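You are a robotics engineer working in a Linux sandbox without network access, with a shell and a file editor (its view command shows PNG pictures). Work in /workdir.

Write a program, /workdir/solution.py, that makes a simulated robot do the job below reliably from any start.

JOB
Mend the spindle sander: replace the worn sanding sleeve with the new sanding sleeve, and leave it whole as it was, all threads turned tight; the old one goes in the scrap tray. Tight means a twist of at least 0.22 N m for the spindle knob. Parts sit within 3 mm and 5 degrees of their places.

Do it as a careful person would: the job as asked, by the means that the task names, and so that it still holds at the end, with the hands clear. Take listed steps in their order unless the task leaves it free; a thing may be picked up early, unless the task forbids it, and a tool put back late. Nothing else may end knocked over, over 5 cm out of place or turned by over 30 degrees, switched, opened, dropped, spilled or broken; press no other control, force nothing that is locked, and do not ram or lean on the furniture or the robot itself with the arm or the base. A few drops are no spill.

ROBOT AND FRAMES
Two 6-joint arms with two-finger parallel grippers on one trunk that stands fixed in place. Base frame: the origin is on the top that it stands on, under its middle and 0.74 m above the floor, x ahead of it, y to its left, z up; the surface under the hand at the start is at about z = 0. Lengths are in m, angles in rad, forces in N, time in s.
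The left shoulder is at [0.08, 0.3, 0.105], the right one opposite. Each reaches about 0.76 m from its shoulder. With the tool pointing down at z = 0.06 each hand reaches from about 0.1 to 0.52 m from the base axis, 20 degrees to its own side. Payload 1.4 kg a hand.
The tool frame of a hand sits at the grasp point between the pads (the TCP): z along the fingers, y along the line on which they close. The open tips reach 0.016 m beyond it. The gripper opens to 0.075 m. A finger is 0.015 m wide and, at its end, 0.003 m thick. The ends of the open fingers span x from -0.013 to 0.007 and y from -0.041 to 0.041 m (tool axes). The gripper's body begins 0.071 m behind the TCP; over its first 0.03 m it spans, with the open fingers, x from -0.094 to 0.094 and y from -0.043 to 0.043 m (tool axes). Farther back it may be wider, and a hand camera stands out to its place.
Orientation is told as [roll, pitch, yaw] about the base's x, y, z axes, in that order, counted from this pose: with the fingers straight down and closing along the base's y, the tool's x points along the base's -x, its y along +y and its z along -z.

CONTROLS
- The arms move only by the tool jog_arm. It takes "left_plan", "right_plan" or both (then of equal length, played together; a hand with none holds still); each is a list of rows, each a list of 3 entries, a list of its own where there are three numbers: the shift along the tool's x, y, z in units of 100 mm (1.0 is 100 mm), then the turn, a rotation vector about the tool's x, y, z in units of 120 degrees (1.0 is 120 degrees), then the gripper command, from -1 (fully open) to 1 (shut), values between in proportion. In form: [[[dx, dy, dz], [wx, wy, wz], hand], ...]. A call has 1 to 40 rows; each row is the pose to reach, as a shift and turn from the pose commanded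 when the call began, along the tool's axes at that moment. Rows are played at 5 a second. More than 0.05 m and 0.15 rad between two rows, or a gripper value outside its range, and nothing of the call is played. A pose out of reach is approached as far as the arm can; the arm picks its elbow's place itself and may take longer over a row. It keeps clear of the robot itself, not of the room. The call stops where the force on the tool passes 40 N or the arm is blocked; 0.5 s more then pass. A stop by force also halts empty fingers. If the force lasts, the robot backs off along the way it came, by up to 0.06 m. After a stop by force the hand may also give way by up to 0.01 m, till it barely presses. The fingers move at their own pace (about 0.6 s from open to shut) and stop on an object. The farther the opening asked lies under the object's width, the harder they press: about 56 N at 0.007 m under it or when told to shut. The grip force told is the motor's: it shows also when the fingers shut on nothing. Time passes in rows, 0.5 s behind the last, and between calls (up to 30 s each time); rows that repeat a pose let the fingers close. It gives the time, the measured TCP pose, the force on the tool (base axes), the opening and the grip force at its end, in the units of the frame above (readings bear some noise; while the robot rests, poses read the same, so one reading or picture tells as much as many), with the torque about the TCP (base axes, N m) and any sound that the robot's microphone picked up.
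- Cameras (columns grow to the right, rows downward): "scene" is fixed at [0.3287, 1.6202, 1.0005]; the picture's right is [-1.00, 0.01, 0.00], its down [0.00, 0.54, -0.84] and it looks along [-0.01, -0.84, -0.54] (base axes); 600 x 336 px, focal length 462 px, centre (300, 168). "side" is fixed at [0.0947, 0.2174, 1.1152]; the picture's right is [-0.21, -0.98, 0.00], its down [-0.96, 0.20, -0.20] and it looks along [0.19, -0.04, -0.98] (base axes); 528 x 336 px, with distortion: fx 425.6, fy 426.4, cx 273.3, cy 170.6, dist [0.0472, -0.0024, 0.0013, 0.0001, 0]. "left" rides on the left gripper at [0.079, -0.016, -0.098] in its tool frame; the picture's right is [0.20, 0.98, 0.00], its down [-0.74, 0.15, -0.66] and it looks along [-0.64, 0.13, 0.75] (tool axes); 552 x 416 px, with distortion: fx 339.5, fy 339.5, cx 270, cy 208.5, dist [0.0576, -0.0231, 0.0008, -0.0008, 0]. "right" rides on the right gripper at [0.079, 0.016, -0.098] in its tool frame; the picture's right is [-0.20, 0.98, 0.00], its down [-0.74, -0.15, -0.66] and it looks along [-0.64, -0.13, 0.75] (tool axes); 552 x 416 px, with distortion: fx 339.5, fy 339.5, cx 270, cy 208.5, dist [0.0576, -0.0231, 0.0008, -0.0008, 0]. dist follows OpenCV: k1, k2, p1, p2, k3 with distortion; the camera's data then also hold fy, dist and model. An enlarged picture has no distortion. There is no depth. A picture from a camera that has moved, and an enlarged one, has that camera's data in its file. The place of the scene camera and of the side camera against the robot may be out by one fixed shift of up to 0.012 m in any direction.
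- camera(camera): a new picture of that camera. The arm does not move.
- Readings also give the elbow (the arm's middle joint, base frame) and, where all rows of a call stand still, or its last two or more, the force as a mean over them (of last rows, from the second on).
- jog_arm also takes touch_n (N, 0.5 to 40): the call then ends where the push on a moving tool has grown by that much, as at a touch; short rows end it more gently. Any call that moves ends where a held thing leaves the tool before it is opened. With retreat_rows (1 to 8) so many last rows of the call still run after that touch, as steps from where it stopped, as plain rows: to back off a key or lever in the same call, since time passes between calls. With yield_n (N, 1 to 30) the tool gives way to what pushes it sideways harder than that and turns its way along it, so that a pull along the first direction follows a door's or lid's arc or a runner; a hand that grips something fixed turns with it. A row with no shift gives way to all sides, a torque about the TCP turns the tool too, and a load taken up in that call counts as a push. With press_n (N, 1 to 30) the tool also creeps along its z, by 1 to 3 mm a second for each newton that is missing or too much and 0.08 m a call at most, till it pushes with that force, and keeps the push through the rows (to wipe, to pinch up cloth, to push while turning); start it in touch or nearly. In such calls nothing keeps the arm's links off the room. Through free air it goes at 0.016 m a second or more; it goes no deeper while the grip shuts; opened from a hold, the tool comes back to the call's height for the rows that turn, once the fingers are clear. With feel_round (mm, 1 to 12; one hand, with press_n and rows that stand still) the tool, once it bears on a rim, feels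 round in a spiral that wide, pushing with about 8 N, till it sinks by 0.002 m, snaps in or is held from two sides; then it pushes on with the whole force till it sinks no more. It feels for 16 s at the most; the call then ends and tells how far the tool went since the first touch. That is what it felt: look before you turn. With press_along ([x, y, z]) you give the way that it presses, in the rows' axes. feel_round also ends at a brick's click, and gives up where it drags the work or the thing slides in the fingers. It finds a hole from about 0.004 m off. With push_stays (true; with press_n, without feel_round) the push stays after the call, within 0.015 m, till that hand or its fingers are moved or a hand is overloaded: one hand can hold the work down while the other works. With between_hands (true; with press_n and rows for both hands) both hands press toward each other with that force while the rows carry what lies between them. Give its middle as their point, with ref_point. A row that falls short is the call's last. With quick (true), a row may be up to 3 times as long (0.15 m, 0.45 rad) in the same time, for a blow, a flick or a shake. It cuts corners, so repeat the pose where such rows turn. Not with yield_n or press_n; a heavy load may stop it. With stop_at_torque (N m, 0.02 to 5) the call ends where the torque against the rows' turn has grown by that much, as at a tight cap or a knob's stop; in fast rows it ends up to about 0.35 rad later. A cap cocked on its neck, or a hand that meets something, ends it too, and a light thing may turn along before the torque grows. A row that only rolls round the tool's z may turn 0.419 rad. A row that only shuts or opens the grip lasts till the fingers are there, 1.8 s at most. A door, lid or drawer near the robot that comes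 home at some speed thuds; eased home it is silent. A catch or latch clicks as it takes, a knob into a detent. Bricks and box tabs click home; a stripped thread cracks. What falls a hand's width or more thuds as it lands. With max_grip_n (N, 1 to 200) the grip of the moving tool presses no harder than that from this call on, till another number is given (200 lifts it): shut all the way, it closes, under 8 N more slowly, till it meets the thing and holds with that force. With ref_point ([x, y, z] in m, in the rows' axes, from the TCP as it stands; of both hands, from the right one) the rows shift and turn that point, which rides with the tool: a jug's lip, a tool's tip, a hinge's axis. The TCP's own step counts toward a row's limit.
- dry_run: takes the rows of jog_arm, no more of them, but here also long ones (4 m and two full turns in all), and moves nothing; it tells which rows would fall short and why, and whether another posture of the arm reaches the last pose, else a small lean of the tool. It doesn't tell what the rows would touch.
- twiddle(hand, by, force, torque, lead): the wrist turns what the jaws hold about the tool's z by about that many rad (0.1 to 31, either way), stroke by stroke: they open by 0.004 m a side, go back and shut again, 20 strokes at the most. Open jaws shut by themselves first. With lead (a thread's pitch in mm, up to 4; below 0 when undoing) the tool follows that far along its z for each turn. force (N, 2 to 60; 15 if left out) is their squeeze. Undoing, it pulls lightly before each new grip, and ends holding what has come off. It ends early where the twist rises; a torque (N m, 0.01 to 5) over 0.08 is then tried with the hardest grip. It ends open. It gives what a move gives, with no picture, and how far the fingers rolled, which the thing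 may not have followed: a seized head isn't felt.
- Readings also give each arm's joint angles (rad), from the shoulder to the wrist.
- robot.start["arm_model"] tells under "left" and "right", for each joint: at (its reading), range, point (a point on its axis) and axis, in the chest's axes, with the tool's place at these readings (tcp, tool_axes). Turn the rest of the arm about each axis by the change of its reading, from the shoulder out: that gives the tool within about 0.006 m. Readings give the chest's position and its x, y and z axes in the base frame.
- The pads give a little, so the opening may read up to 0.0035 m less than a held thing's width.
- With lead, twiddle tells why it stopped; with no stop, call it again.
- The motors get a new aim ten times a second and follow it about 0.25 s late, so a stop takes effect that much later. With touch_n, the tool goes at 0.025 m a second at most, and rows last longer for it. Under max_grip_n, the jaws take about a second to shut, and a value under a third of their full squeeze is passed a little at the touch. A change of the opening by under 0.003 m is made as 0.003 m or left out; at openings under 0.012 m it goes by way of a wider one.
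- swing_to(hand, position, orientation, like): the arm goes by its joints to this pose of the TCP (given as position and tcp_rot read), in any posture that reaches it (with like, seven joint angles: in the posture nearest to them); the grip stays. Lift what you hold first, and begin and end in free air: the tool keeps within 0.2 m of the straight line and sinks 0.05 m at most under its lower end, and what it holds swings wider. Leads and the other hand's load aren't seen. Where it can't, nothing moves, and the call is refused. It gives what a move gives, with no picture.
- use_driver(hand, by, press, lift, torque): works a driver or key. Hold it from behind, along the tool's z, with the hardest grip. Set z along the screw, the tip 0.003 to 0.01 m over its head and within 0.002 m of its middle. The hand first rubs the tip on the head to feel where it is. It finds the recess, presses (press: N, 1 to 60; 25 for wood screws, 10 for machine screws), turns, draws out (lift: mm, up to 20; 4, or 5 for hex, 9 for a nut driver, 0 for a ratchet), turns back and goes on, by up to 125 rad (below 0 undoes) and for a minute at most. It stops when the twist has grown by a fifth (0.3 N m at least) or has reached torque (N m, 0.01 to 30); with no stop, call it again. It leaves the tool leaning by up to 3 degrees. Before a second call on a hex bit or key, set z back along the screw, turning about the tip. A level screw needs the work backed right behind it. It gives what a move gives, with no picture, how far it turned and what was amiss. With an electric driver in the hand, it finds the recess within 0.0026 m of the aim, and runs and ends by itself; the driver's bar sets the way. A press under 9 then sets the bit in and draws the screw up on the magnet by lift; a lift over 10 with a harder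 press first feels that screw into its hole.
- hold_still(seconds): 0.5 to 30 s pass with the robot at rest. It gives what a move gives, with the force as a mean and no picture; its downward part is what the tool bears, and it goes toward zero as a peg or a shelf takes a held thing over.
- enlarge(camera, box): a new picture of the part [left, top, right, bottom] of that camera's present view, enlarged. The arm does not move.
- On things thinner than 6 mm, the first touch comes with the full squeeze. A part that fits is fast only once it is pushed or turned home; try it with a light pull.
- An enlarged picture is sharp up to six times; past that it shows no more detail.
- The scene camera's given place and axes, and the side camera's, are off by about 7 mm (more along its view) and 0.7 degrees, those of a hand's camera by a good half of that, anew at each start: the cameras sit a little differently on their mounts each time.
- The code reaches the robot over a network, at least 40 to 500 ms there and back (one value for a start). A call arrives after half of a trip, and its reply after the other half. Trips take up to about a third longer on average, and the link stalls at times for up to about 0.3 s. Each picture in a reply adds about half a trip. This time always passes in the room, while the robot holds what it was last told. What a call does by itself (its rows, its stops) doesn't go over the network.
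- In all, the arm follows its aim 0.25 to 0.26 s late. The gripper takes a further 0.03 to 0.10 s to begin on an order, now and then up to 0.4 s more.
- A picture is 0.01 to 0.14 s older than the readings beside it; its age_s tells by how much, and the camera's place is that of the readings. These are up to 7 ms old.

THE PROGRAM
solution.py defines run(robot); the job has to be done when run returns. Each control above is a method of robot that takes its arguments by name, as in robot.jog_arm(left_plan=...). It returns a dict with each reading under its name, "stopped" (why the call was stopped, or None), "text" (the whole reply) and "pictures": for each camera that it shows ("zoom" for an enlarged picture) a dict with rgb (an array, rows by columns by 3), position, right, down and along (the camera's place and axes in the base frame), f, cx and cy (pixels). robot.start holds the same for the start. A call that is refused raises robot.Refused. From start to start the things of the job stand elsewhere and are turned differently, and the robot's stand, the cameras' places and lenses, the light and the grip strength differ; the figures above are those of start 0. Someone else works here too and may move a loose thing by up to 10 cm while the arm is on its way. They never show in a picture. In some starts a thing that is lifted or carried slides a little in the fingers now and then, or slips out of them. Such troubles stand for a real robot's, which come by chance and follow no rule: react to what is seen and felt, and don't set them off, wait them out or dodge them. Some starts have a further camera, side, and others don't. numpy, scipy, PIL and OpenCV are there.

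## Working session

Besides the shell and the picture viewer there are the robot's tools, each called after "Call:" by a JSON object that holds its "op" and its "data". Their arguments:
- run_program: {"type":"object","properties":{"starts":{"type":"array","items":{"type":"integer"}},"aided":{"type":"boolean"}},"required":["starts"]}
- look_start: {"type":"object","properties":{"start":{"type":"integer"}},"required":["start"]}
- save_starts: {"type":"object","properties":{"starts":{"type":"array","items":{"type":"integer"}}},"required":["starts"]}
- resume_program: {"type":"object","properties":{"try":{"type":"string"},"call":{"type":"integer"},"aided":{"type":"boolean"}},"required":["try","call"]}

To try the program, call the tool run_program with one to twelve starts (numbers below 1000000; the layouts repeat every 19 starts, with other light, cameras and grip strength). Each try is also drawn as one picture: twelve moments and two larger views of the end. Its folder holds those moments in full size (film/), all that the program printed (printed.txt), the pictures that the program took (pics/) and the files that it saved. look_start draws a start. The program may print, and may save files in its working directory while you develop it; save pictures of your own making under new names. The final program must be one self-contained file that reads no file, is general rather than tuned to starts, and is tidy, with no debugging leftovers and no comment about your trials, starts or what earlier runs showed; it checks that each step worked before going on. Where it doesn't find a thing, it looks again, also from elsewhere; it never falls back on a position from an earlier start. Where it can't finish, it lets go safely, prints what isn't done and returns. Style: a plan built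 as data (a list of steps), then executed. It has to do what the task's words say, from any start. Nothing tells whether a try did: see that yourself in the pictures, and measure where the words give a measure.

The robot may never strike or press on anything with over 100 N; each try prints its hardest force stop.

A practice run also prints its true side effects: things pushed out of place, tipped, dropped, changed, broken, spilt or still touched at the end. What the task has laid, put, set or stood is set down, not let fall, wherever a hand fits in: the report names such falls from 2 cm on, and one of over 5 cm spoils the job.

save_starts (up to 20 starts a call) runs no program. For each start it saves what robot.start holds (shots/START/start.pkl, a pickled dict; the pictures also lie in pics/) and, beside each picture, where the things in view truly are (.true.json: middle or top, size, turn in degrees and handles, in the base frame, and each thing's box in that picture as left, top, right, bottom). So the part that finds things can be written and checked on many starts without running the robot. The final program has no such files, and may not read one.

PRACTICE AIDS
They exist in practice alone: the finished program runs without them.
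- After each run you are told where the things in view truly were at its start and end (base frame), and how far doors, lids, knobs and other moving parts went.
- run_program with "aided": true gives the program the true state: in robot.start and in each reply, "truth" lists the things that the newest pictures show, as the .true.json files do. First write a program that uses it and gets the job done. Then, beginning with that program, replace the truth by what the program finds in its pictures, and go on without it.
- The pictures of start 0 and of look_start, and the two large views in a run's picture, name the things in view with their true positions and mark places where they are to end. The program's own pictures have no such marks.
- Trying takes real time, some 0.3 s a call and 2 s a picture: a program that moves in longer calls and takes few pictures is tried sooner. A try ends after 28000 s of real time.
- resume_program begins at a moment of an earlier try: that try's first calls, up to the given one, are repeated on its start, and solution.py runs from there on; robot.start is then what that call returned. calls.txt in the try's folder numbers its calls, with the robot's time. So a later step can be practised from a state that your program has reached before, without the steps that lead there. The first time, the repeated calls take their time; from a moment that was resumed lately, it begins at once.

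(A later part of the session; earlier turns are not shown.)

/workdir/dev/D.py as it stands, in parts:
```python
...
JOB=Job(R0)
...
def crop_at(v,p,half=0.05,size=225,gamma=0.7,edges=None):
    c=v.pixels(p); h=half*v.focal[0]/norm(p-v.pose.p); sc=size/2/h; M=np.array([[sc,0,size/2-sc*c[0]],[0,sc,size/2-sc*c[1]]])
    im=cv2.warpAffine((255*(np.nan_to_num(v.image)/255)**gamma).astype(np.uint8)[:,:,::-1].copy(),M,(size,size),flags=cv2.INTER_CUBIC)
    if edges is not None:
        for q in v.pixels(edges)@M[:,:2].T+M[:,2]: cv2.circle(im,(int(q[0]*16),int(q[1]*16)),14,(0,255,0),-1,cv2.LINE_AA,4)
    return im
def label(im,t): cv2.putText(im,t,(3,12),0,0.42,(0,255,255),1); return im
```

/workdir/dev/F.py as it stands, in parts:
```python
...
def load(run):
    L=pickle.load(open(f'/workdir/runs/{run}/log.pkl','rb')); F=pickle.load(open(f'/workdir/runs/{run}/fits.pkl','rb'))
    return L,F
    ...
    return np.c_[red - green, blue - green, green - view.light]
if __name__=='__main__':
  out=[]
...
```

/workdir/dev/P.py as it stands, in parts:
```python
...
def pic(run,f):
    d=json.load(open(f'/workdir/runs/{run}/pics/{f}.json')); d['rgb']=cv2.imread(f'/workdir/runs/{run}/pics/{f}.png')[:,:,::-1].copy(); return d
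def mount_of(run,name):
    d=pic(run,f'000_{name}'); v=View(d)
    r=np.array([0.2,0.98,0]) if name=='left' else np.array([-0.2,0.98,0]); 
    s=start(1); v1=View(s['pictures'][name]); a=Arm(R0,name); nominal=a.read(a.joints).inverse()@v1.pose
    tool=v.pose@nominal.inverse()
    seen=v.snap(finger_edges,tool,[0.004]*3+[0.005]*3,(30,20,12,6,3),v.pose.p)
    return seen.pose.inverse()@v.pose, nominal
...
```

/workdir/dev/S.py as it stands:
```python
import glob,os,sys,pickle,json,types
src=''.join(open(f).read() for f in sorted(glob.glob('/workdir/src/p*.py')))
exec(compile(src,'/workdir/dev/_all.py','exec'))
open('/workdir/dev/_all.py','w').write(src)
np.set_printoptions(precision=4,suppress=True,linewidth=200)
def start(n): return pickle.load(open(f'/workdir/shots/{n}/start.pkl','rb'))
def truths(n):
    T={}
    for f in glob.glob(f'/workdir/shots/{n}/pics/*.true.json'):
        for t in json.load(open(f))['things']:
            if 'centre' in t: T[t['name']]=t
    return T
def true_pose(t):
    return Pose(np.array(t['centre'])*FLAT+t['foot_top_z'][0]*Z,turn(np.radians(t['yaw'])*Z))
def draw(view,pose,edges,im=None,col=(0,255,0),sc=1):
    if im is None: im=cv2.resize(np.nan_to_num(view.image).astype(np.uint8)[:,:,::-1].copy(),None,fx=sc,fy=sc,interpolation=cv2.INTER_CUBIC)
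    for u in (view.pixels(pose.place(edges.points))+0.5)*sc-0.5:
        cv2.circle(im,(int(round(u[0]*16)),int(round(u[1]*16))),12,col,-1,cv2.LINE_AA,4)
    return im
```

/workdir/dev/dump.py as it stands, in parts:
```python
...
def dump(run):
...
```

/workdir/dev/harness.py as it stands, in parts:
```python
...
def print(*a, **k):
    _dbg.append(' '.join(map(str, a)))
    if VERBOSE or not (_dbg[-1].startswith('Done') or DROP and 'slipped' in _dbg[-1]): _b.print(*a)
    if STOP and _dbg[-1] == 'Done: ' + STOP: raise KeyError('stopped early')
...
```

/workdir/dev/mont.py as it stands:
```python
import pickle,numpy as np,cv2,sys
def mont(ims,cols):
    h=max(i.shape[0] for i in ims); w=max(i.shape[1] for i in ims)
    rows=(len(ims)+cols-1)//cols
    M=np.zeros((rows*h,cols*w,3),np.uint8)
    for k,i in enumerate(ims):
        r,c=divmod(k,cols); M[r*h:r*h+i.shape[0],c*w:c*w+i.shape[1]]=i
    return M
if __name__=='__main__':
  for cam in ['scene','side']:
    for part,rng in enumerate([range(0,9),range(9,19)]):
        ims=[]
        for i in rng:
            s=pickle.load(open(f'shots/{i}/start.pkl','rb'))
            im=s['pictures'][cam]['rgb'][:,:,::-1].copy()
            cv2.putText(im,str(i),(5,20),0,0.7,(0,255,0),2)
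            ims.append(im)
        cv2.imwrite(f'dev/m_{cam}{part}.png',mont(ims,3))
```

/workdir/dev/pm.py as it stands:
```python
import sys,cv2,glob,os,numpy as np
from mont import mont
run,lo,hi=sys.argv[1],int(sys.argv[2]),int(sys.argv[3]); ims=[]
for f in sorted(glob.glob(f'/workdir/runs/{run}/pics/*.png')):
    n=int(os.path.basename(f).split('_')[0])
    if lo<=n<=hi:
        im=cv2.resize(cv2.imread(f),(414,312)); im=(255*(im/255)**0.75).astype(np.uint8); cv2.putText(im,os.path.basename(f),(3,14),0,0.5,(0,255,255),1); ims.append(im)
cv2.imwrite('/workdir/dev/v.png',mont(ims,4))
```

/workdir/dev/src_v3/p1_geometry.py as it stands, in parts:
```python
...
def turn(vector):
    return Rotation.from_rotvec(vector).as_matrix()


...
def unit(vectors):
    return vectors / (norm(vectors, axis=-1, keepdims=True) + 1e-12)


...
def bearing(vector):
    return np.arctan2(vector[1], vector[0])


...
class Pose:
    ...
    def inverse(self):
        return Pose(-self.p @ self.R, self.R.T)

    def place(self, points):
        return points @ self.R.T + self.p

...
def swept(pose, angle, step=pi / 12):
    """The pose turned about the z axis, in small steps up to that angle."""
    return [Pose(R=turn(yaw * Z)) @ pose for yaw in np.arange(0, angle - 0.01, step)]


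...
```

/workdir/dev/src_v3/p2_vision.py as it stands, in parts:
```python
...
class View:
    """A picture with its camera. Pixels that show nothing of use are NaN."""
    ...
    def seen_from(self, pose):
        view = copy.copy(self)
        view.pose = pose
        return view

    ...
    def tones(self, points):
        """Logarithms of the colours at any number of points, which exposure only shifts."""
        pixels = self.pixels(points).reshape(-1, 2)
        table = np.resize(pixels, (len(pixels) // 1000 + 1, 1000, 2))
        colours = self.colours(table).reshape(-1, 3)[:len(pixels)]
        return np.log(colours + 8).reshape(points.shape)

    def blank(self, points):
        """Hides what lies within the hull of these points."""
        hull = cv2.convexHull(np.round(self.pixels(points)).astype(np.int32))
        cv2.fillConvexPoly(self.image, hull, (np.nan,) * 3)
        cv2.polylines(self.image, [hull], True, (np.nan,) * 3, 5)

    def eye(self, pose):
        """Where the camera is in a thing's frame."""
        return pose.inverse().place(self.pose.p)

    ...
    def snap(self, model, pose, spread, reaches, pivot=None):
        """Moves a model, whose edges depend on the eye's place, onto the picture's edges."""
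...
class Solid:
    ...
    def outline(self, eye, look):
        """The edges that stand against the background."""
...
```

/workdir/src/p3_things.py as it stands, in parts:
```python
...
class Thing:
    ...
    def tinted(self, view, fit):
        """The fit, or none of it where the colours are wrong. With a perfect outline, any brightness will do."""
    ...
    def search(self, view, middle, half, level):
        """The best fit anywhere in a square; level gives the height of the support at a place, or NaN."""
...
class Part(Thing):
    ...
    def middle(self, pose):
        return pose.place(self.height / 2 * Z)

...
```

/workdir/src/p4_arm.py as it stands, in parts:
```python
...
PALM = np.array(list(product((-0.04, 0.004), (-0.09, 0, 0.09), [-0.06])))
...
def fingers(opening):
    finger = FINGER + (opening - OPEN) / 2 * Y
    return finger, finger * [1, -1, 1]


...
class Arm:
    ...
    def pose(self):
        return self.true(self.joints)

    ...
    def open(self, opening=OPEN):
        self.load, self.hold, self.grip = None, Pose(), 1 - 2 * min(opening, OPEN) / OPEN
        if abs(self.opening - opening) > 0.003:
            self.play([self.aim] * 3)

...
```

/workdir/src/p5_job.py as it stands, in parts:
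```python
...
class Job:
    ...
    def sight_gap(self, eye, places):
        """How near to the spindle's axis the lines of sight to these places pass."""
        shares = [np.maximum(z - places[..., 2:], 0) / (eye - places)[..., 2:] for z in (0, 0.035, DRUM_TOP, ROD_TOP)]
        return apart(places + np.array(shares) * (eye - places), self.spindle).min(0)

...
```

View /workdir/dev/v1.png

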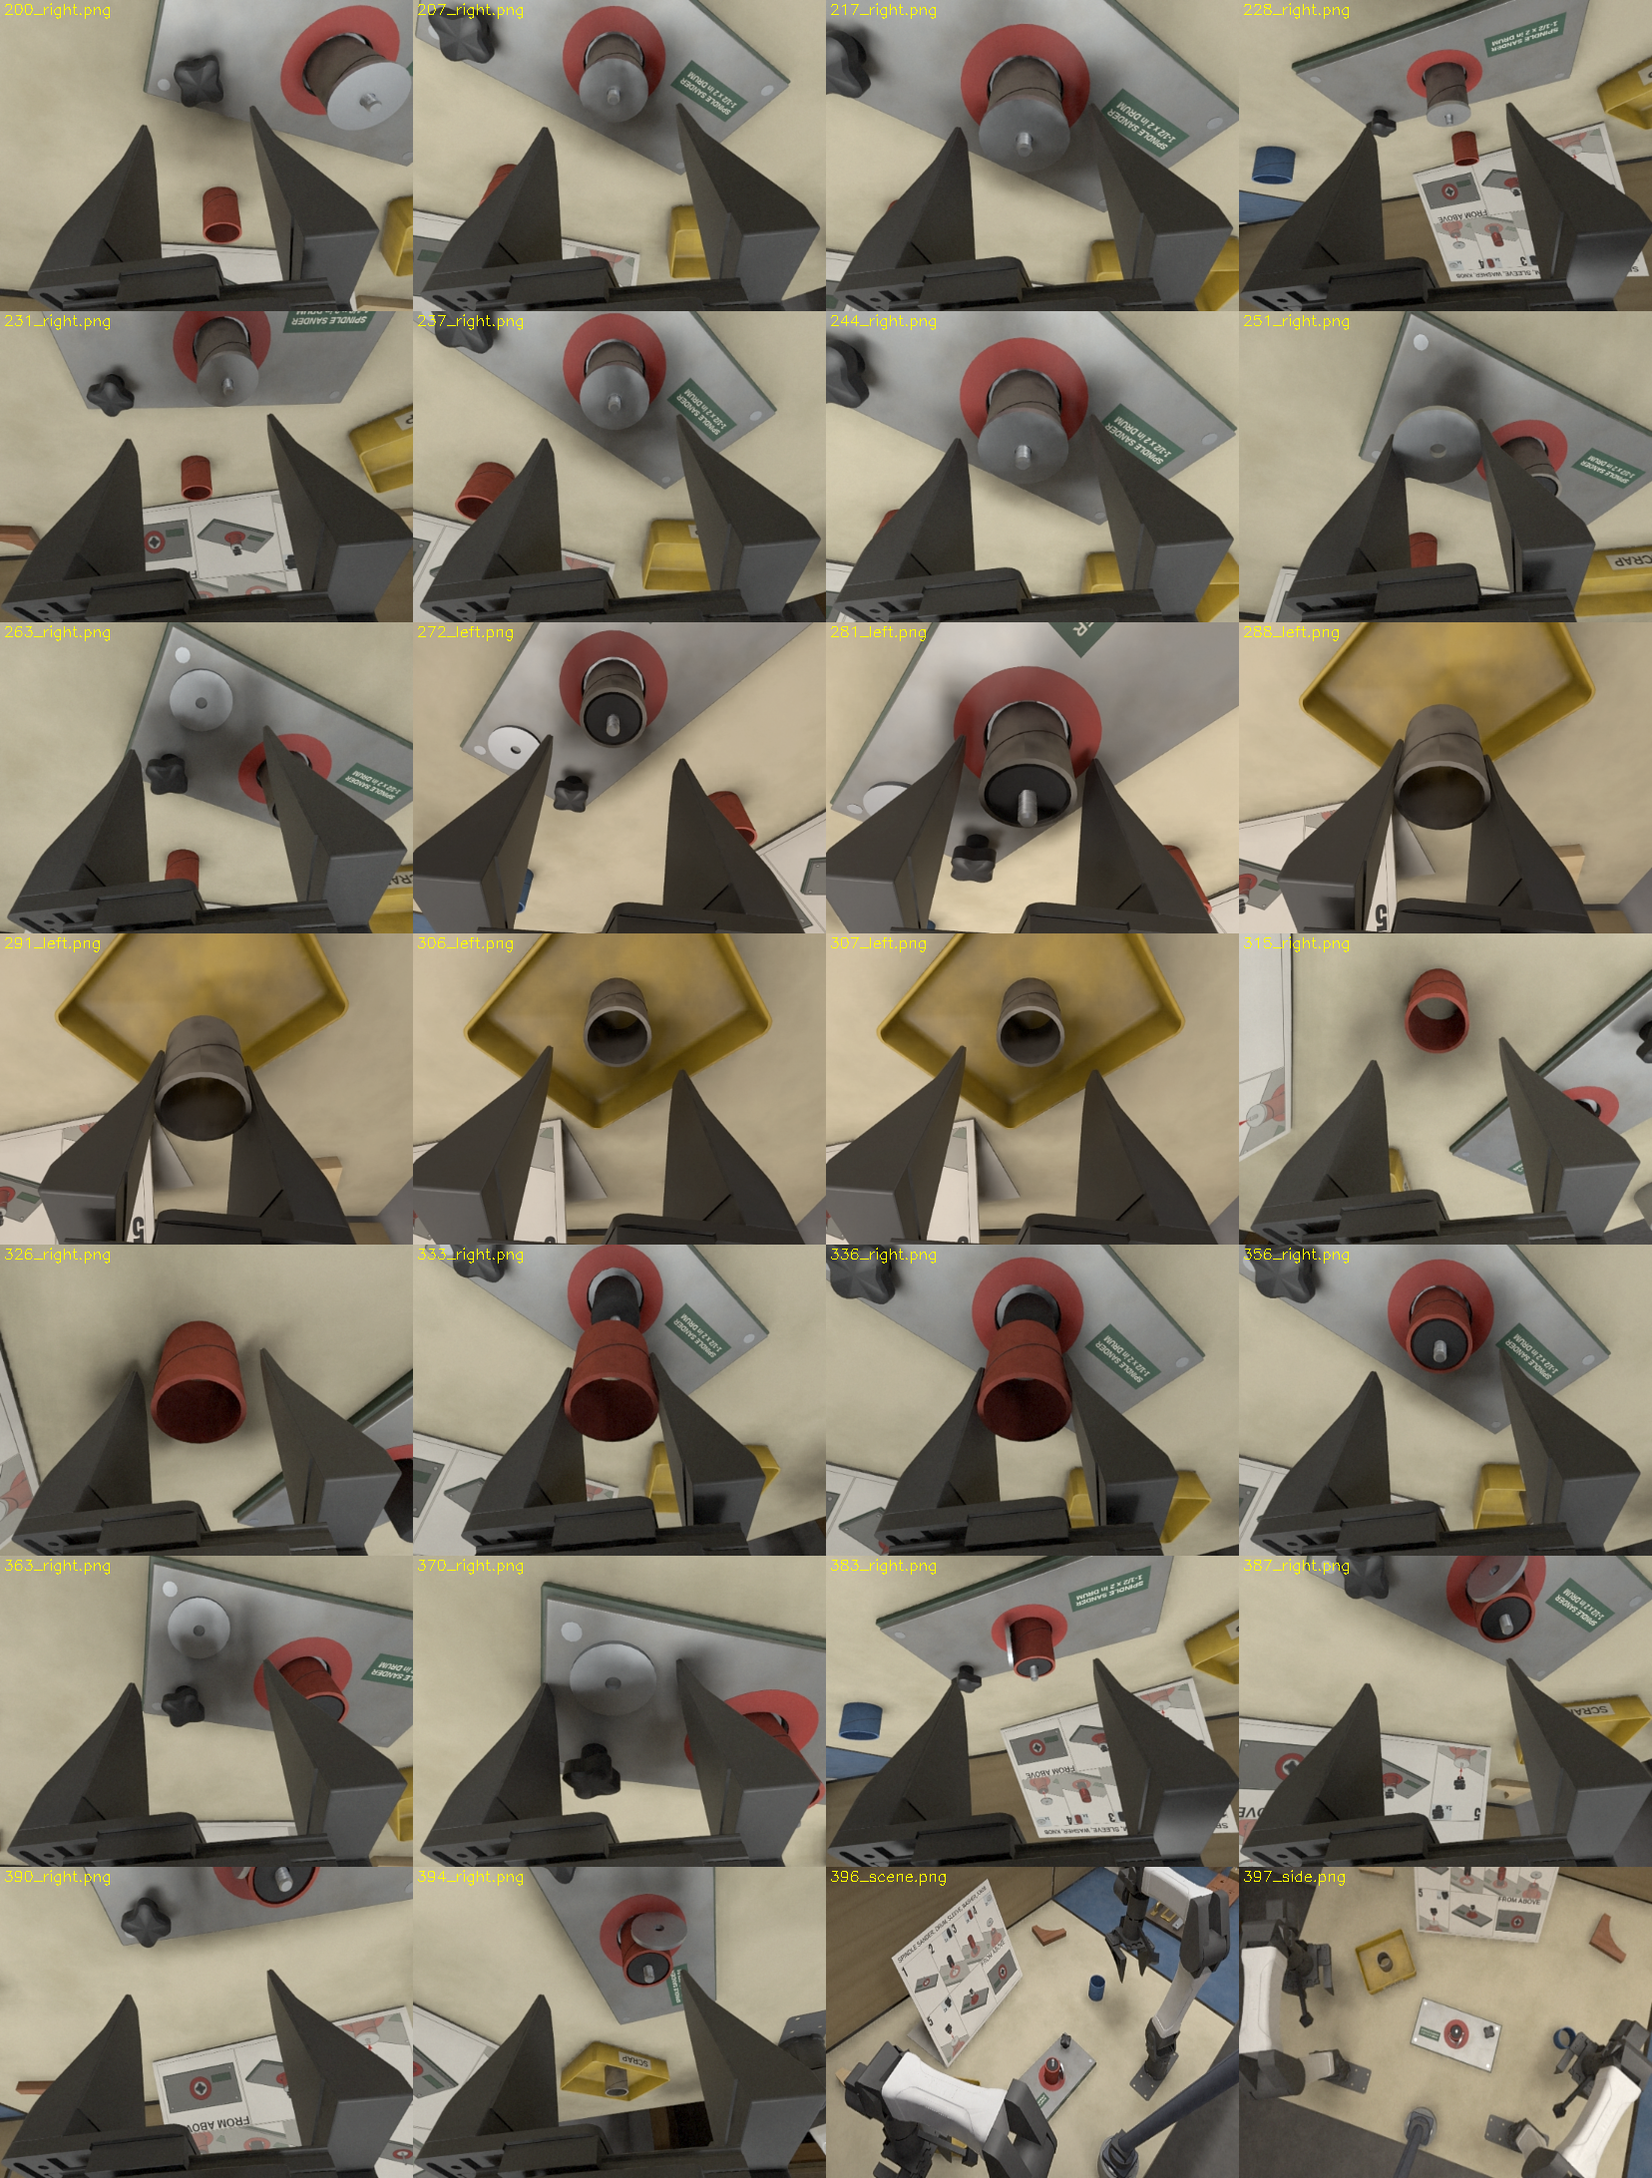

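```bash
cd /workdir/dev; python pm.py 042_start3016 612 710; cp v.png v1.png; cat P.py; cat t_plan.py | head -60; cat drops.py; ls
```

```text
"""views from a run's pics folder"""
from D import *
def pic(run,f):
    d=json.load(open(f'/workdir/runs/{run}/pics/{f}.json')); d['rgb']=cv2.imread(f'/workdir/runs/{run}/pics/{f}.png')[:,:,::-1].copy(); return d
def mount_of(run,name):
    d=pic(run,f'000_{name}'); v=View(d)
    r=np.array([0.2,0.98,0]) if name=='left' else np.array([-0.2,0.98,0]); 
    s=start(1); v1=View(s['pictures'][name]); a=Arm(R0,name); nominal=a.read(a.joints).inverse()@v1.pose
    tool=v.pose@nominal.inverse()
    seen=v.snap(finger_edges,tool,[0.004]*3+[0.005]*3,(30,20,12,6,3),v.pose.p)
    return seen.pose.inverse()@v.pose, nominal
def hand_view(run,f,name,opening):
    m,nom=mount_of(run,name); v=View(pic(run,f)); tool=v.pose@nom.inverse(); v=v.seen_from(m)
    for o in (*fingers(opening),PALM): v.blank(o)
    return v,tool
from D import *
import time
class Mock:
    Refused=RuntimeError; start=start(1)
    def dry_run(s,**k): return {'text':''}
j=Job(Mock()); j.park=lambda but=None:None
j.sander.pose=Pose([0.27,-0.035,0],turn(0*Z)); j.tray.pose=Pose([0.4,0.26,0])
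key,mode=sys.argv[1:3]; part=getattr(j,key)
for at in eval(sys.argv[3]):
    out=[]; t0=time.time()
    for yaw in np.arange(0,pi*(2 if key=='knob' and mode=='side' else 1 if key!='knob' else 0.5),pi/8):
        for p in j.parts: p.pose=None
        p0=np.array([*at,0.]); p0[2]=j.level(p0[None])[0]
        rest=part.lying()[0] if mode=='side' else Pose(part.height*Z,DOWN)
        part.pose=Pose(p0,turn(yaw*Z))@rest
        log=[]
        def pick(arm,part,start,grip): log.append(f"{arm.name[0]}{np.degrees(np.arctan2(grip.R[0,2],-grip.R[2,2])):.0f}")
        def put(arm,end): part.pose=end
        j.pick,j.put=pick,put
        try: j.fetch(part,[j.worker],[Pose(j.spindle+part.seat*Z)]); out.append('>'.join(log))
        except Trouble: out.append('>'.join(log)+'FAIL')
    print(at,' '.join(out),f'{time.time()-t0:.0f}s',flush=True)
import sys,glob,pickle,re,numpy as np
N={'was':'spindle washer','kno':'spindle knob','wor':'worn sanding sleeve','new':'new sanding sleeve'}
for f in sorted(glob.glob(f'/workdir/runs/{sys.argv[1]}/debug.txt')):
    L=pickle.load(open(f.replace('debug.txt','log.pkl'),'rb')); lines=open(f).read().split('\n'); last=0; out=[]
    sp=[t for t in L[0][2]['truth'] if t['name'] in('spindle knob','spindle washer','worn sanding sleeve')][0]['centre']
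    for i,l in enumerate(lines):
        m=re.match(r'\s+\[(\d+)\]',l)
        if m: last=int(m[1])
        m=re.search(r'DROP (\w+)(.) (\d+)',l)
        if m:
            for n in range(last+1,len(L)):
                if L[n][0]!='camera': continue
                t=[t for t in L[n][2].get('truth',[]) if t['name']==N[m[1]] and 'centre' in t]
                if t: c=np.array(t[0]['centre']); d=(c-sp)*1e3; out.append(f"{m[1]}{m[2]}@{n}:({d[0]:.0f},{d[1]:.0f},z{c[2]*1e3:.0f},t{t[0]['tilt']})"); break
    print(f.split('/')[-2][9:],' '.join(out))
D.py
F.py
P.py
S.py
_all.py
a.txt
b.txt
ba.pkl
ba.py
ba2.pkl
ba2.py
ba3.pkl
ba3.py
cal.py
cmd.py_
cmdtrack.py
col.pkl
colstat.py
crop.py
data
db.py
drops.py
dump.py
dump_views.py
e1.py
e10.py
e11.py
e12.py
e2.py
e3.py
e4.py
e5.py
e6.py
e7.py
e8.py
e9.py
e_a.py
e_b.py
e_c.py
e_d.py
e_e.py
e_f.py
e_g.py
e_h.py
ed.py
final_036.py
final_041.py
fing.pkl
fing.py
fing2.py
fit_shape.py
harness.py
k.txt
kin.py
lay.py
lib0.py
lib1.py
lib2.py
lm.py
m_scene0.png
m_scene1.png
m_side0.png
m_side1.png
mont.py
off.py
ov.py
pics.py
pm.py
rd.py
rect.py
s.txt
src_v1
src_v2
src_v3
st.py
t.py
t2.txt
t_aim.py
t_b2.py
t_br.py
t_col.py
t_det.py
t_false.py
t_h2.py
t_hand.py
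t_hold.py
t_lean.py
t_palm.py
t_plan.py
t_reach.py
t_sc.py
t_search.py
t_slip.py
t_spin.py
t_spin2.py
t_t2.py
t_t3.py
t_tint.py
t_tray.py
t_tray2.py
t_up.py
t_vp.py
t_x.py
t_zoom.py
tints.pkl
up.txt
v.png
v1.png
v2.png
v3.png
v_knob.png
v_sleeve.png
v_washer.png
views.pkl
vis.py
w.txt
```

View /workdir/dev/v1.png

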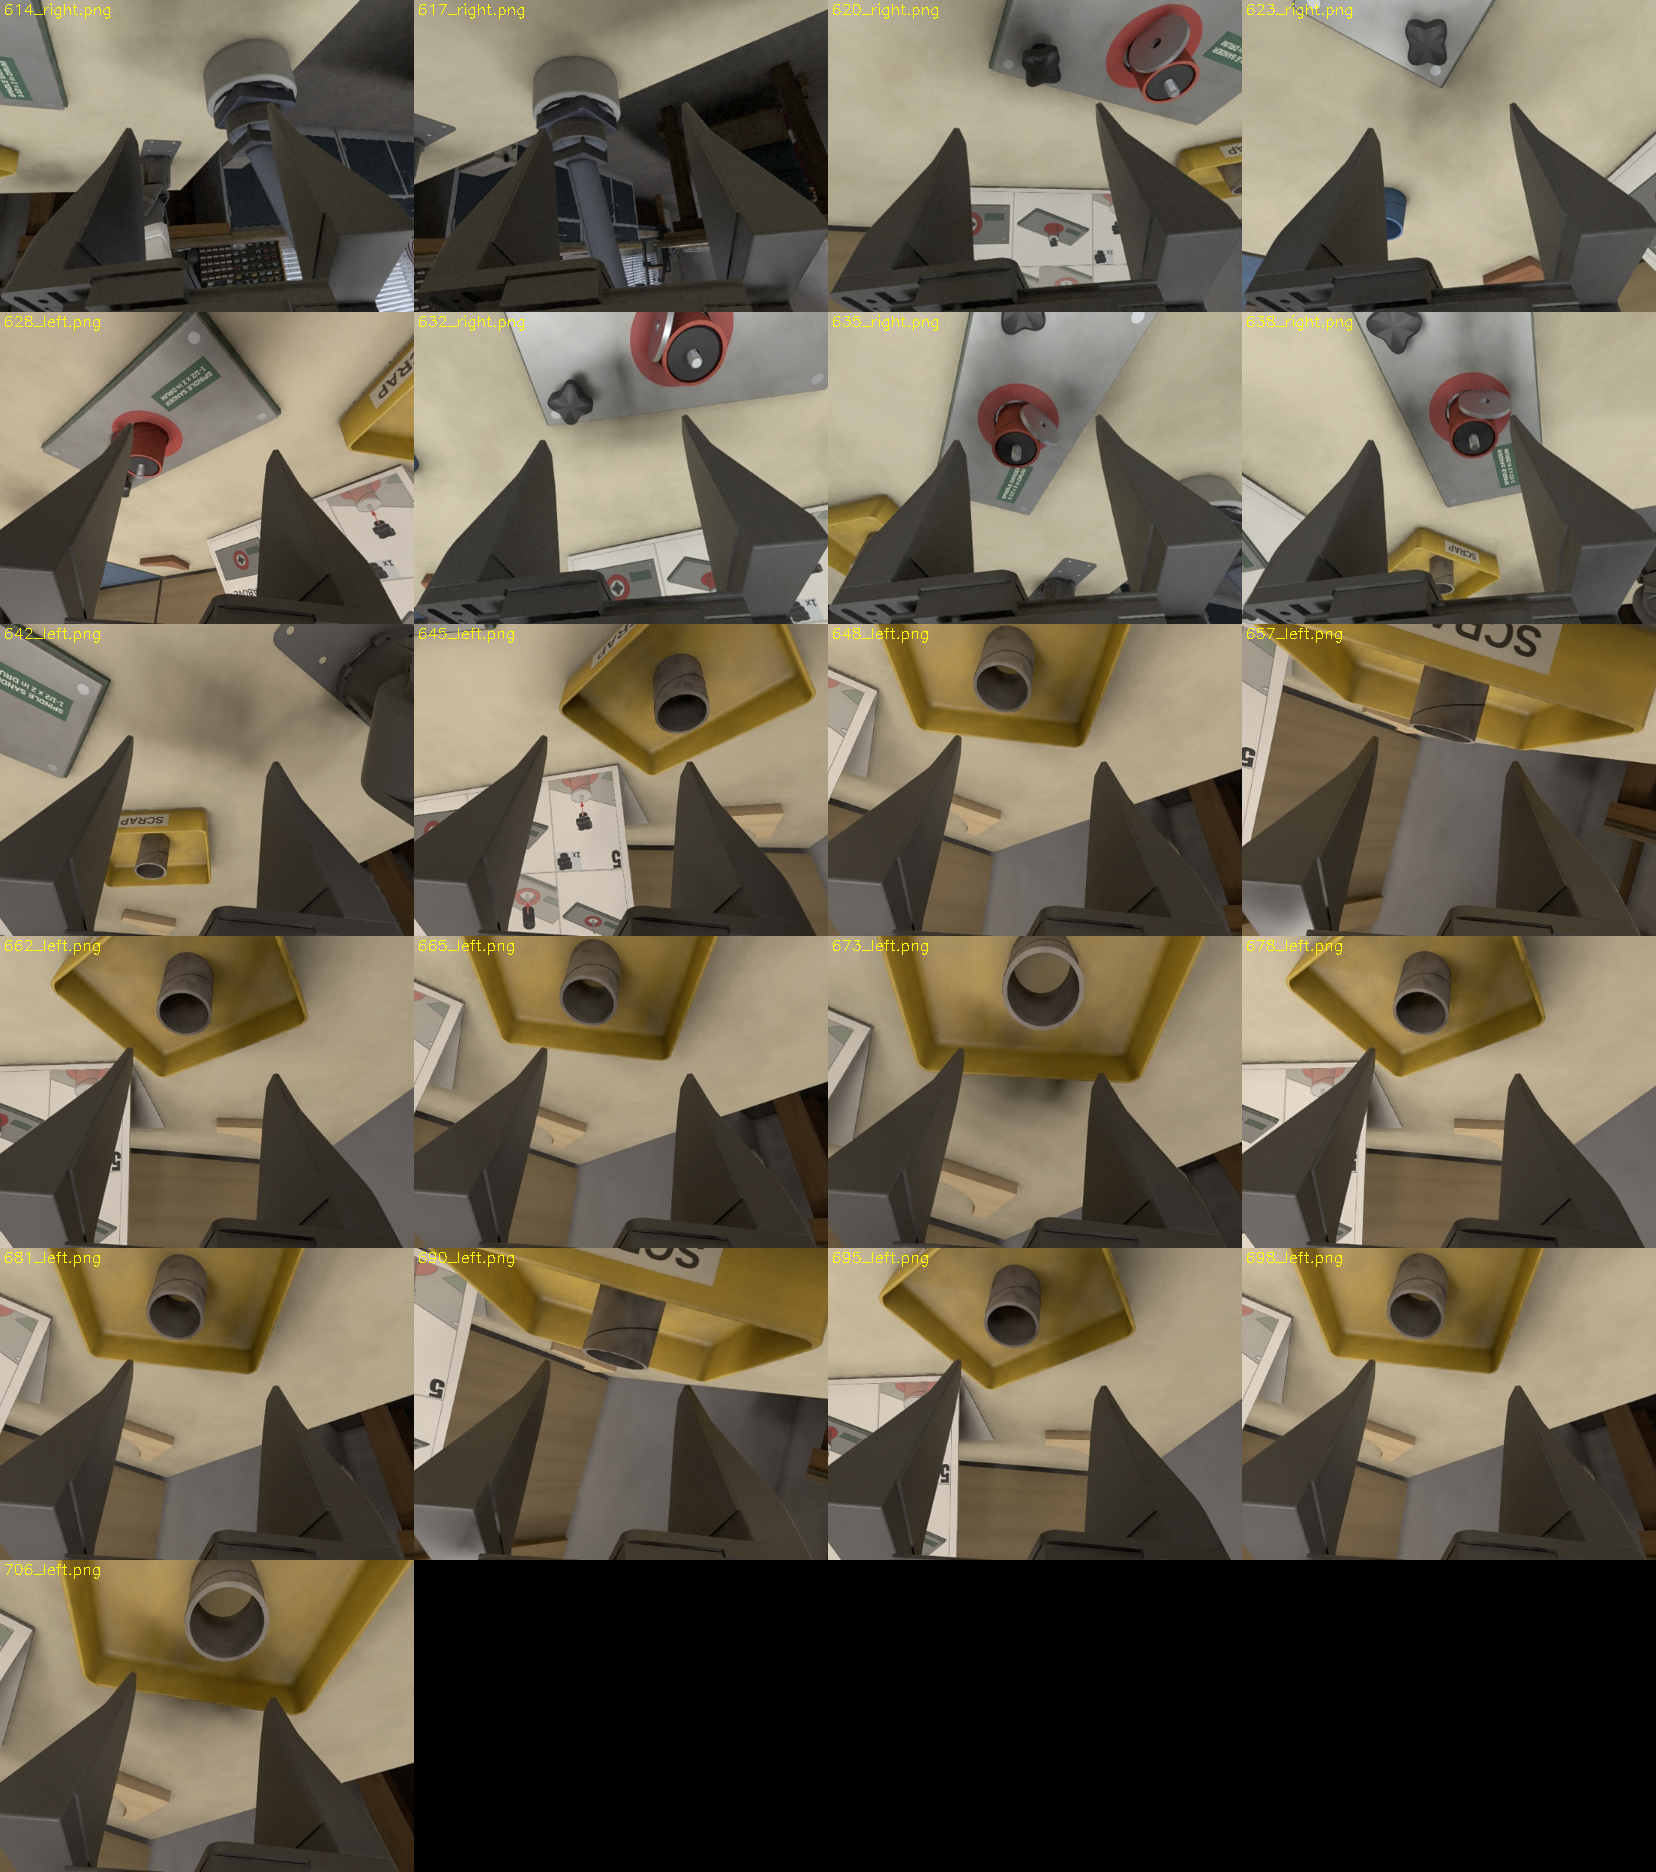

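```bash
cd /workdir/dev; cat D.py; cat t_lean.py | head -40; sed -n '120,200p' harness.py; python drops.py '03[0-5]*' 2>/dev/null | grep -o "was[<>]@[0-9]*:([^)]*)" | awk -F'[(,)]' '{print $0}' | grep -v "t0)" | tr '\n' ' '
```

```text
from S import *
from mont import mont
NAMES={'new':'new sanding sleeve','worn':'worn sanding sleeve','washer':'spindle washer','knob':'spindle knob'}
class R0:
    Refused=RuntimeError; start=start(1)
JOB=Job(R0)
def samples(pat='*'):
    for f in sorted(glob.glob(f'/workdir/dev/data/{pat}.pkl')):
        for d in pickle.load(open(f,'rb')): yield d
def view_of(d):
    v=View.__new__(View); v.image=d['image'].astype(np.float32); v.pose=Pose(*d['cam']); v.focal=d['focal']; v.centre=d['centre']; v.distortion=d['dist']; v.size=np.array(v.image.shape[1::-1])
    v.maps={}; v.light=np.log(np.nanmedian(v.image[::4,::4,1])+8)
    return v
def job_of(d):
    JOB.sander.pose=Pose(*d['sander']); JOB.tray.pose=d['tray'] and Pose(*d['tray']); return JOB
def middle_of(d,key):
    t=d['truth'].get(NAMES[key]); return None if not t else Pose(*d['W']).place(np.array(t['centre']))
def crop_at(v,p,half=0.05,size=225,gamma=0.7,edges=None):
    c=v.pixels(p); h=half*v.focal[0]/norm(p-v.pose.p); sc=size/2/h; M=np.array([[sc,0,size/2-sc*c[0]],[0,sc,size/2-sc*c[1]]])
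    im=cv2.warpAffine((255*(np.nan_to_num(v.image)/255)**gamma).astype(np.uint8)[:,:,::-1].copy(),M,(size,size),flags=cv2.INTER_CUBIC)
    if edges is not None:
        for q in v.pixels(edges)@M[:,:2].T+M[:,2]: cv2.circle(im,(int(q[0]*16),int(q[1]*16)),14,(0,255,0),-1,cv2.LINE_AA,4)
    return im
def label(im,t): cv2.putText(im,t,(3,12),0,0.42,(0,255,255),1); return im
from D import *
import time
class Mock:
    Refused=RuntimeError; start=start(1)
    def dry_run(s,**k): return {'text':''}
j=Job(Mock()); j.park=lambda but=None:None
j.sander.pose=Pose([0.27,-0.035,0],turn(0*Z)); j.tray.pose=Pose([0.4,0.26,0]); part=j.washer
for tilt in (1.42,1.0):
    out=[]; t0=time.time()
    for yaw in np.arange(0,2*pi,pi/6):
        for p in j.parts: p.pose=None
        j.worn.pose=j.sander.pose.at_height(0.008)
        part.tilts,keep=[tilt],part.tilts; rest=part.lying()[0]; part.tilts=keep
        part.pose=Pose(j.spindle+0.014*Z,turn(yaw*Z))@(rest+(0.024+0.0234*np.cos(tilt))*X)
        log=[]
        def pick(arm,part,start,grip): log.append(f"{arm.name[0]}{np.degrees(np.arctan2(grip.R[0,2],-grip.R[2,2])):.0f}")
        def put(arm,end): part.pose=Pose(part.middle(end)).at_height(0.014); log.append(f'({np.degrees(np.arccos(end.R[2,2])):.0f})')
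        j.pick,j.put=pick,put
        try: j.fetch(part,[j.worker],[Pose(j.spindle+part.seat*Z)]); out.append('>'.join(log))
        except Trouble: out.append('>'.join(log)+'FAIL')
    print(tilt,' '.join(out),f'{time.time()-t0:.0f}s',flush=True)
        def g(*a):
            was, S['carry'] = S['carry'], True
            try: return f(*a)
            finally: S['carry'] = was
        return g
    Arm.close_on, Arm.play, Arm.rise, Arm.travel = closed, played, carrying(Arm.rise), carrying(Arm.travel)
def probe(bot):
    job = bot.job; arm = job.grip_knob(pi / 2); arm.ease(); out = []
    def yaw():
        bot.camera(camera=arm.name); return bot.fresh.get('spindle knob', {}).get('yaw')
    y0 = yaw()
    for i in range(12):
        arm.spin(-0.05, job.spindle); r = bot.hold_still(seconds=0.5)
        y = yaw(); out.append(f"{r[arm.name + '_torque'][2]:.2f}/{(y0 - y + 180) % 360 - 180:.0f}")
        if (y0 - y + 180) % 360 - 180 > 5: break
    print('probe', y0, ' '.join(out)); job.release(arm); job.park()
_run = run
def run(robot):
    global ATTEMPTS
    if DROP: ATTEMPTS = ATTEMPTS[:DROP.get('attempts', 8)]
    bot = Logged(robot, REPLAY, UPTO, robot is not None); instrument(bot); DROP and inject(bot); t0 = _time.process_time()
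    try:
        _run(bot)
        if PROBE and _dbg[-1].startswith('Done: take the hands'): probe(bot)
    except Exception: print(''.join(traceback.format_exc().splitlines(True)[-7:]))
    finally:
        print('calls', len(bot.log), 'pictures', sum(e[0] == 'camera' for e in bot.log), 'cpu', round(_time.process_time() - t0))
        if robot is not None: open('debug.txt', 'w').write('\n'.join(_dbg) + '\n'); pickle.dump(bot.log, open('log.pkl', 'wb')); pickle.dump(bot.fits, open('fits.pkl', 'wb'))
    return bot
was<@190:(28,-54,z16,t180) was>@329:(27,-57,z16,t180) was>@329:(27,-57,z16,t180) was>@374:(93,-90,z6,t10) was<@196:(-19,-77,z16,t180) was>@312:(-20,-79,z16,t180) was>@338:(-22,-81,z16,t180) was<@198:(61,-87,z16,t180) was>@336:(59,-89,z16,t180) was>@368:(55,-91,z16,t180) was<@189:(-18,21,z37,t81) was<@199:(-6,42,z16,t180) was<@209:(51,-117,z16,t180) was<@186:(-8,-64,z16,t180) was<@224:(75,71,z2,t180) was<@208:(15,-21,z37,t83) was<@183:(26,-53,z16,t180) 
```

```bash
cd /workdir/dev; cat S.py | head -20; cp -r ../src src_v4; cat > t_edge.py <<'EOF'
"""views of the washer on edge in 042_start3016, in the sander's true frame"""
from P import *
import time
RUN='042_start3016'
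def views():
    f='/workdir/dev/edge_views.pkl'
    if os.path.exists(f): return pickle.load(open(f,'rb'))
    out=[]
    for p in sorted(glob.glob(f'/workdir/runs/{RUN}/pics/*.png')):
        b=os.path.basename(p)[:-4]; n,name=b.split('_')
        if int(n)<380 or name not in('left','right'): continue
        m,nom=mount_of(RUN,name); v=View(pic(RUN,b)); tool=v.pose@nom.inverse(); v=v.seen_from(tool@m)
        for o in (*fingers(0.075),PALM): v.blank(tool.place(o))
        fit=JOB.sander.search(v,np.array([0.27,-0.035,0]),0.06,lambda p:0)
        if fit.count<80 or fit.share<0.45: continue
        T=min((fit.pose@e for e in swept(Pose(),2*pi,pi)),key=Pose([0.27,-0.035,0]).angle_to)
        v=v.seen_from(Pose([0.27,-0.035,0])@T.inverse()@v.pose); v.maps={}; out.append((b,v))
    pickle.dump(out,open(f,'wb')); return out
if __name__=='__main__':
    j=JOB; j.sander.pose=Pose([0.27,-0.035,0]); w=j.washer; w.upset=True; ims=[]
    c=np.array([0.254,-0.054,0.037]); a=bearing(c-j.spindle)
    R=turn(a*Z)@turn(1.53*Y); P0=Pose(c-0.0021*R[:,2],R)
    for b,v in views():
        f=v.snap(w.edges,P0,[0.002,0.002,0.002,0.08,0.08,0.1],(5,3,3))
        edges=w.body.outline(v.eye(f.pose),w.look); ins=[edges.points-d*edges.outward for d in (0.001,0.003,0.006)]
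        t=v.tones(f.pose.place(np.concatenate(ins))); r,g,bl=t[np.isfinite(t[:,0])].T
        t0=time.time(); s=j.search(w,v,c,0.1)
        print(b,f'gap {j.sight_gap(v.pose.p,c)*1e3:.0f} face {unit(v.eye(f.pose))[2]:.2f} share {f.share:.2f} n {f.count} tinted {w.tinted(v,f).share:.2f} rg',np.percentile(r-g,[20,50,80]).round(2) if len(r) else '','bg',np.percentile(bl-g,[20,50,80]).round(2) if len(r) else '','l',np.percentile(g-v.light,[20,50]).round(2) if len(r) else '',f'search {s.share:.2f}',s.pose and ((w.middle(s.pose)-c)*1e3).round(),f'{time.time()-t0:.0f}s',flush=True)
        ims.append(label(crop_at(v,c,edges=f.pose.place(w.edges(v.eye(f.pose)).points)),f'{b} {f.share:.2f}'))
    cv2.imwrite('v.png',mont(ims,7))
EOF
export OPENBLAS_NUM_THREADS=1; python t_edge.py
```

```text
import glob,os,sys,pickle,json,types
src=''.join(open(f).read() for f in sorted(glob.glob('/workdir/src/p*.py')))
exec(compile(src,'/workdir/dev/_all.py','exec'))
open('/workdir/dev/_all.py','w').write(src)
np.set_printoptions(precision=4,suppress=True,linewidth=200)
def start(n): return pickle.load(open(f'/workdir/shots/{n}/start.pkl','rb'))
def truths(n):
    T={}
    for f in glob.glob(f'/workdir/shots/{n}/pics/*.true.json'):
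        for t in json.load(open(f))['things']:
            if 'centre' in t: T[t['name']]=t
    return T
def true_pose(t):
    return Pose(np.array(t['centre'])*FLAT+t['foot_top_z'][0]*Z,turn(np.radians(t['yaw'])*Z))
def draw(view,pose,edges,im=None,col=(0,255,0),sc=1):
    if im is None: im=cv2.resize(np.nan_to_num(view.image).astype(np.uint8)[:,:,::-1].copy(),None,fx=sc,fy=sc,interpolation=cv2.INTER_CUBIC)
    for u in (view.pixels(pose.place(edges.points))+0.5)*sc-0.5:
        cv2.circle(im,(int(round(u[0]*16)),int(round(u[1]*16))),12,col,-1,cv2.LINE_AA,4)
    return im
383_right gap 25 face 0.18 share 0.45 n 36 tinted 0.00 rg [-0.01  0.08  0.5 ] bg [-0.08 -0.03 -0.  ] l [-1.75 -0.11] search 0.65 [ 94.  -2. -29.] 14s
387_right gap 25 face 0.56 share 0.49 n 22 tinted 0.00 rg [0.12 0.27 0.5 ] bg [-0.05 -0.03 -0.01] l [-0.9  -0.58] search 0.42 [ 44. -82.  -2.] 13s
394_right gap 25 face 0.56 share 0.47 n 32 tinted 0.00 rg [0.03 0.18 0.33] bg [-0.04 -0.03 -0.02] l [-0.71 -0.51] search 0.39 [-25.  61.  -6.] 14s
409_right gap 25 face 0.65 share 0.00 n 0 tinted 0.00 rg  bg  l  search 0.36 [-12.  89. -14.] 12s
413_left gap 25 face -0.30 share 0.00 n 0 tinted 0.00 rg  bg  l  search 0.58 [ 42. -24.  -5.] 14s
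434_right gap 25 face 0.67 share 0.77 n 40 tinted 0.00 rg [0.13 0.23 0.37] bg [-0.06 -0.04 -0.02] l [-0.88 -0.62] search 0.42 [ 60. -76. -22.] 15s
438_right gap 25 face 0.58 share 0.41 n 29 tinted 0.00 rg [0.22 0.51 0.78] bg [-0.08 -0.04 -0.02] l [-0.88 -0.63] search 0.32 [ 58. -30. -22.] 14s
454_right gap 25 face 0.57 share 0.52 n 25 tinted 0.00 rg [0.12 0.26 0.51] bg [-0.05 -0.03 -0.01] l [-0.93 -0.58] search 0.43 [ 37. -77.  -2.] 14s
461_right gap 25 face 0.56 share 0.46 n 33 tinted 0.00 rg [0.03 0.17 0.33] bg [-0.05 -0.03 -0.02] l [-0.72 -0.52] search 0.38 [ 60. -57. -21.] 14s
464_right gap 25 face 0.30 share 0.12 n 23 tinted 0.00 rg [0.01 0.18 0.42] bg [-0.04 -0.02 -0.  ] l [-0.9  -0.62] search 0.38 [-25.  88. -21.] 15s
468_right gap 25 face 0.18 share 0.38 n 27 tinted 0.00 rg [0.   0.03 0.52] bg [-0.11 -0.04 -0.02] l [-1.79 -0.04] search 0.43 [ 49. -85.  -8.] 13s
471_right gap 25 face 0.55 share 0.46 n 26 tinted 0.00 rg [0.16 0.27 0.47] bg [-0.05 -0.02 -0.  ] l [-0.8  -0.59] search 0.41 [ 60. -79. -22.] 14s
474_right gap 25 face 0.54 share 0.49 n 32 tinted 0.00 rg [0.03 0.17 0.32] bg [-0.04 -0.03 -0.02] l [-0.66 -0.49] search 0.34 [ -3. 103. -20.] 14s
484_left gap 25 face -0.29 share 0.27 n 32 tinted 0.00 rg [0.31 0.73 0.79] bg [-0.17 -0.14 -0.09] l [-1.65 -1.5 ] search 0.43 [ 45. -90. -21.] 14s
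488_left gap 21 face -0.55 share 0.39 n 28 tinted 0.00 rg [0.06 0.69 0.82] bg [-0.17 -0.14 -0.04] l [-1.49 -1.37] search 0.58 [ 55. -82.  -9.] 17s
495_right gap 25 face 0.36 share 0.39 n 29 tinted 0.00 rg [0.02 0.14 0.43] bg [-0.05 -0.03 -0.01] l [-0.96 -0.6 ] search 0.36 [-18.  93.  -6.] 16s
503_left gap 25 face -0.30 share 0.00 n 0 tinted 0.00 rg  bg  l  search 0.49 [ 40. -26.  -3.] 14s
507_right gap 25 face 0.27 share 0.26 n 22 tinted 0.00 rg [0.2  0.55 0.74] bg [-0.07 -0.04 -0.  ] l [-1.13 -0.97] search 0.42 [ 43. -83.  -2.] 13s
511_right gap 25 face 0.29 share 0.30 n 30 tinted 0.00 rg [0.02 0.24 0.48] bg [-0.04 -0.02  0.  ] l [-0.9  -0.69] search 0.44 [-67.  12. -20.] 14s
514_right gap 25 face 0.42 share 0.56 n 37 tinted 0.00 rg [0.07 0.27 0.41] bg [-0.04 -0.02 -0.01] l [-0.93 -0.73] search 0.53 [-23.  62.  -5.] 14s
536_right gap 25 face 0.69 share 0.75 n 40 tinted 0.00 rg [0.13 0.24 0.4 ] bg [-0.06 -0.04 -0.02] l [-0.97 -0.66] search 0.38 [ 59. -76. -21.] 14s
539_right gap 25 face 0.60 share 0.46 n 28 tinted 0.00 rg [0.22 0.53 0.84] bg [-0.09 -0.05 -0.02] l [-0.91 -0.65] search 0.38 [-32. -98.   3.] 12s
556_right gap 25 face 0.28 share 0.32 n 23 tinted 0.00 rg [0.17 0.53 0.7 ] bg [-0.07 -0.04 -0.01] l [-1.18 -0.94] search 0.45 [ 42. -82.   2.] 13s
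559_right gap 25 face 0.31 share 0.34 n 25 tinted 0.00 rg [0.02 0.2  0.49] bg [-0.04 -0.02  0.  ] l [-0.89 -0.7 ] search 0.36 [-25.  82. -20.] 13s
562_right gap 25 face 0.42 share 0.46 n 38 tinted 0.00 rg [0.07 0.26 0.39] bg [-0.04 -0.02 -0.01] l [-0.86 -0.71] search 0.51 [-23.  60.  -2.] 15s
565_right gap 25 face 0.77 share 0.76 n 44 tinted 0.00 rg [0.07 0.19 0.47] bg [-0.06 -0.04 -0.02] l [-0.78 -0.5 ] search 0.33 [ 83. -73. -35.] 13s
569_right gap 25 face 0.44 share 0.31 n 24 tinted 0.00 rg [0.12 0.4  0.56] bg [-0.05 -0.04 -0.02] l [-0.97 -0.83] search 0.44 [ 57. -80. -15.] 13s
576_right gap 25 face 0.64 share 0.00 n 0 tinted 0.00 rg  bg  l  search 0.30 [-22.  70. -17.] 12s
607_left gap 25 face -0.74 share 0.30 n 17 tinted 0.00 rg [0.06 0.71 0.92] bg [-0.26 -0.16 -0.04] l [-1.18 -0.99] search 0.46 [ -5. -88. -22.] 14s
620_right gap 25 face 0.70 share 0.70 n 39 tinted 0.00 rg [0.11 0.27 0.52] bg [-0.05 -0.04 -0.02] l [-0.79 -0.58] search 0.42 [ -9.  91. -19.] 13s
628_left gap 25 face -0.30 share 0.00 n 0 tinted 0.00 rg  bg  l  search 0.59 [ 43. -24.  -5.] 13s
632_right gap 25 face 0.30 share 0.30 n 19 tinted 0.00 rg [0.51 0.67 0.82] bg [-0.08 -0.05 -0.02] l [-1.2  -1.01] search 0.38 [ 48. -84. -18.] 13s
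635_right gap 25 face 0.29 share 0.28 n 27 tinted 0.00 rg [0.01 0.19 0.44] bg [-0.04 -0.02  0.  ] l [-0.91 -0.67] search 0.37 [-25.  87. -20.] 14s
638_right gap 25 face 0.44 share 0.45 n 27 tinted 0.00 rg [0.08 0.26 0.38] bg [-0.05 -0.02 -0.01] l [-0.94 -0.71] search 0.46 [-6. 86. -6.] 14s
```

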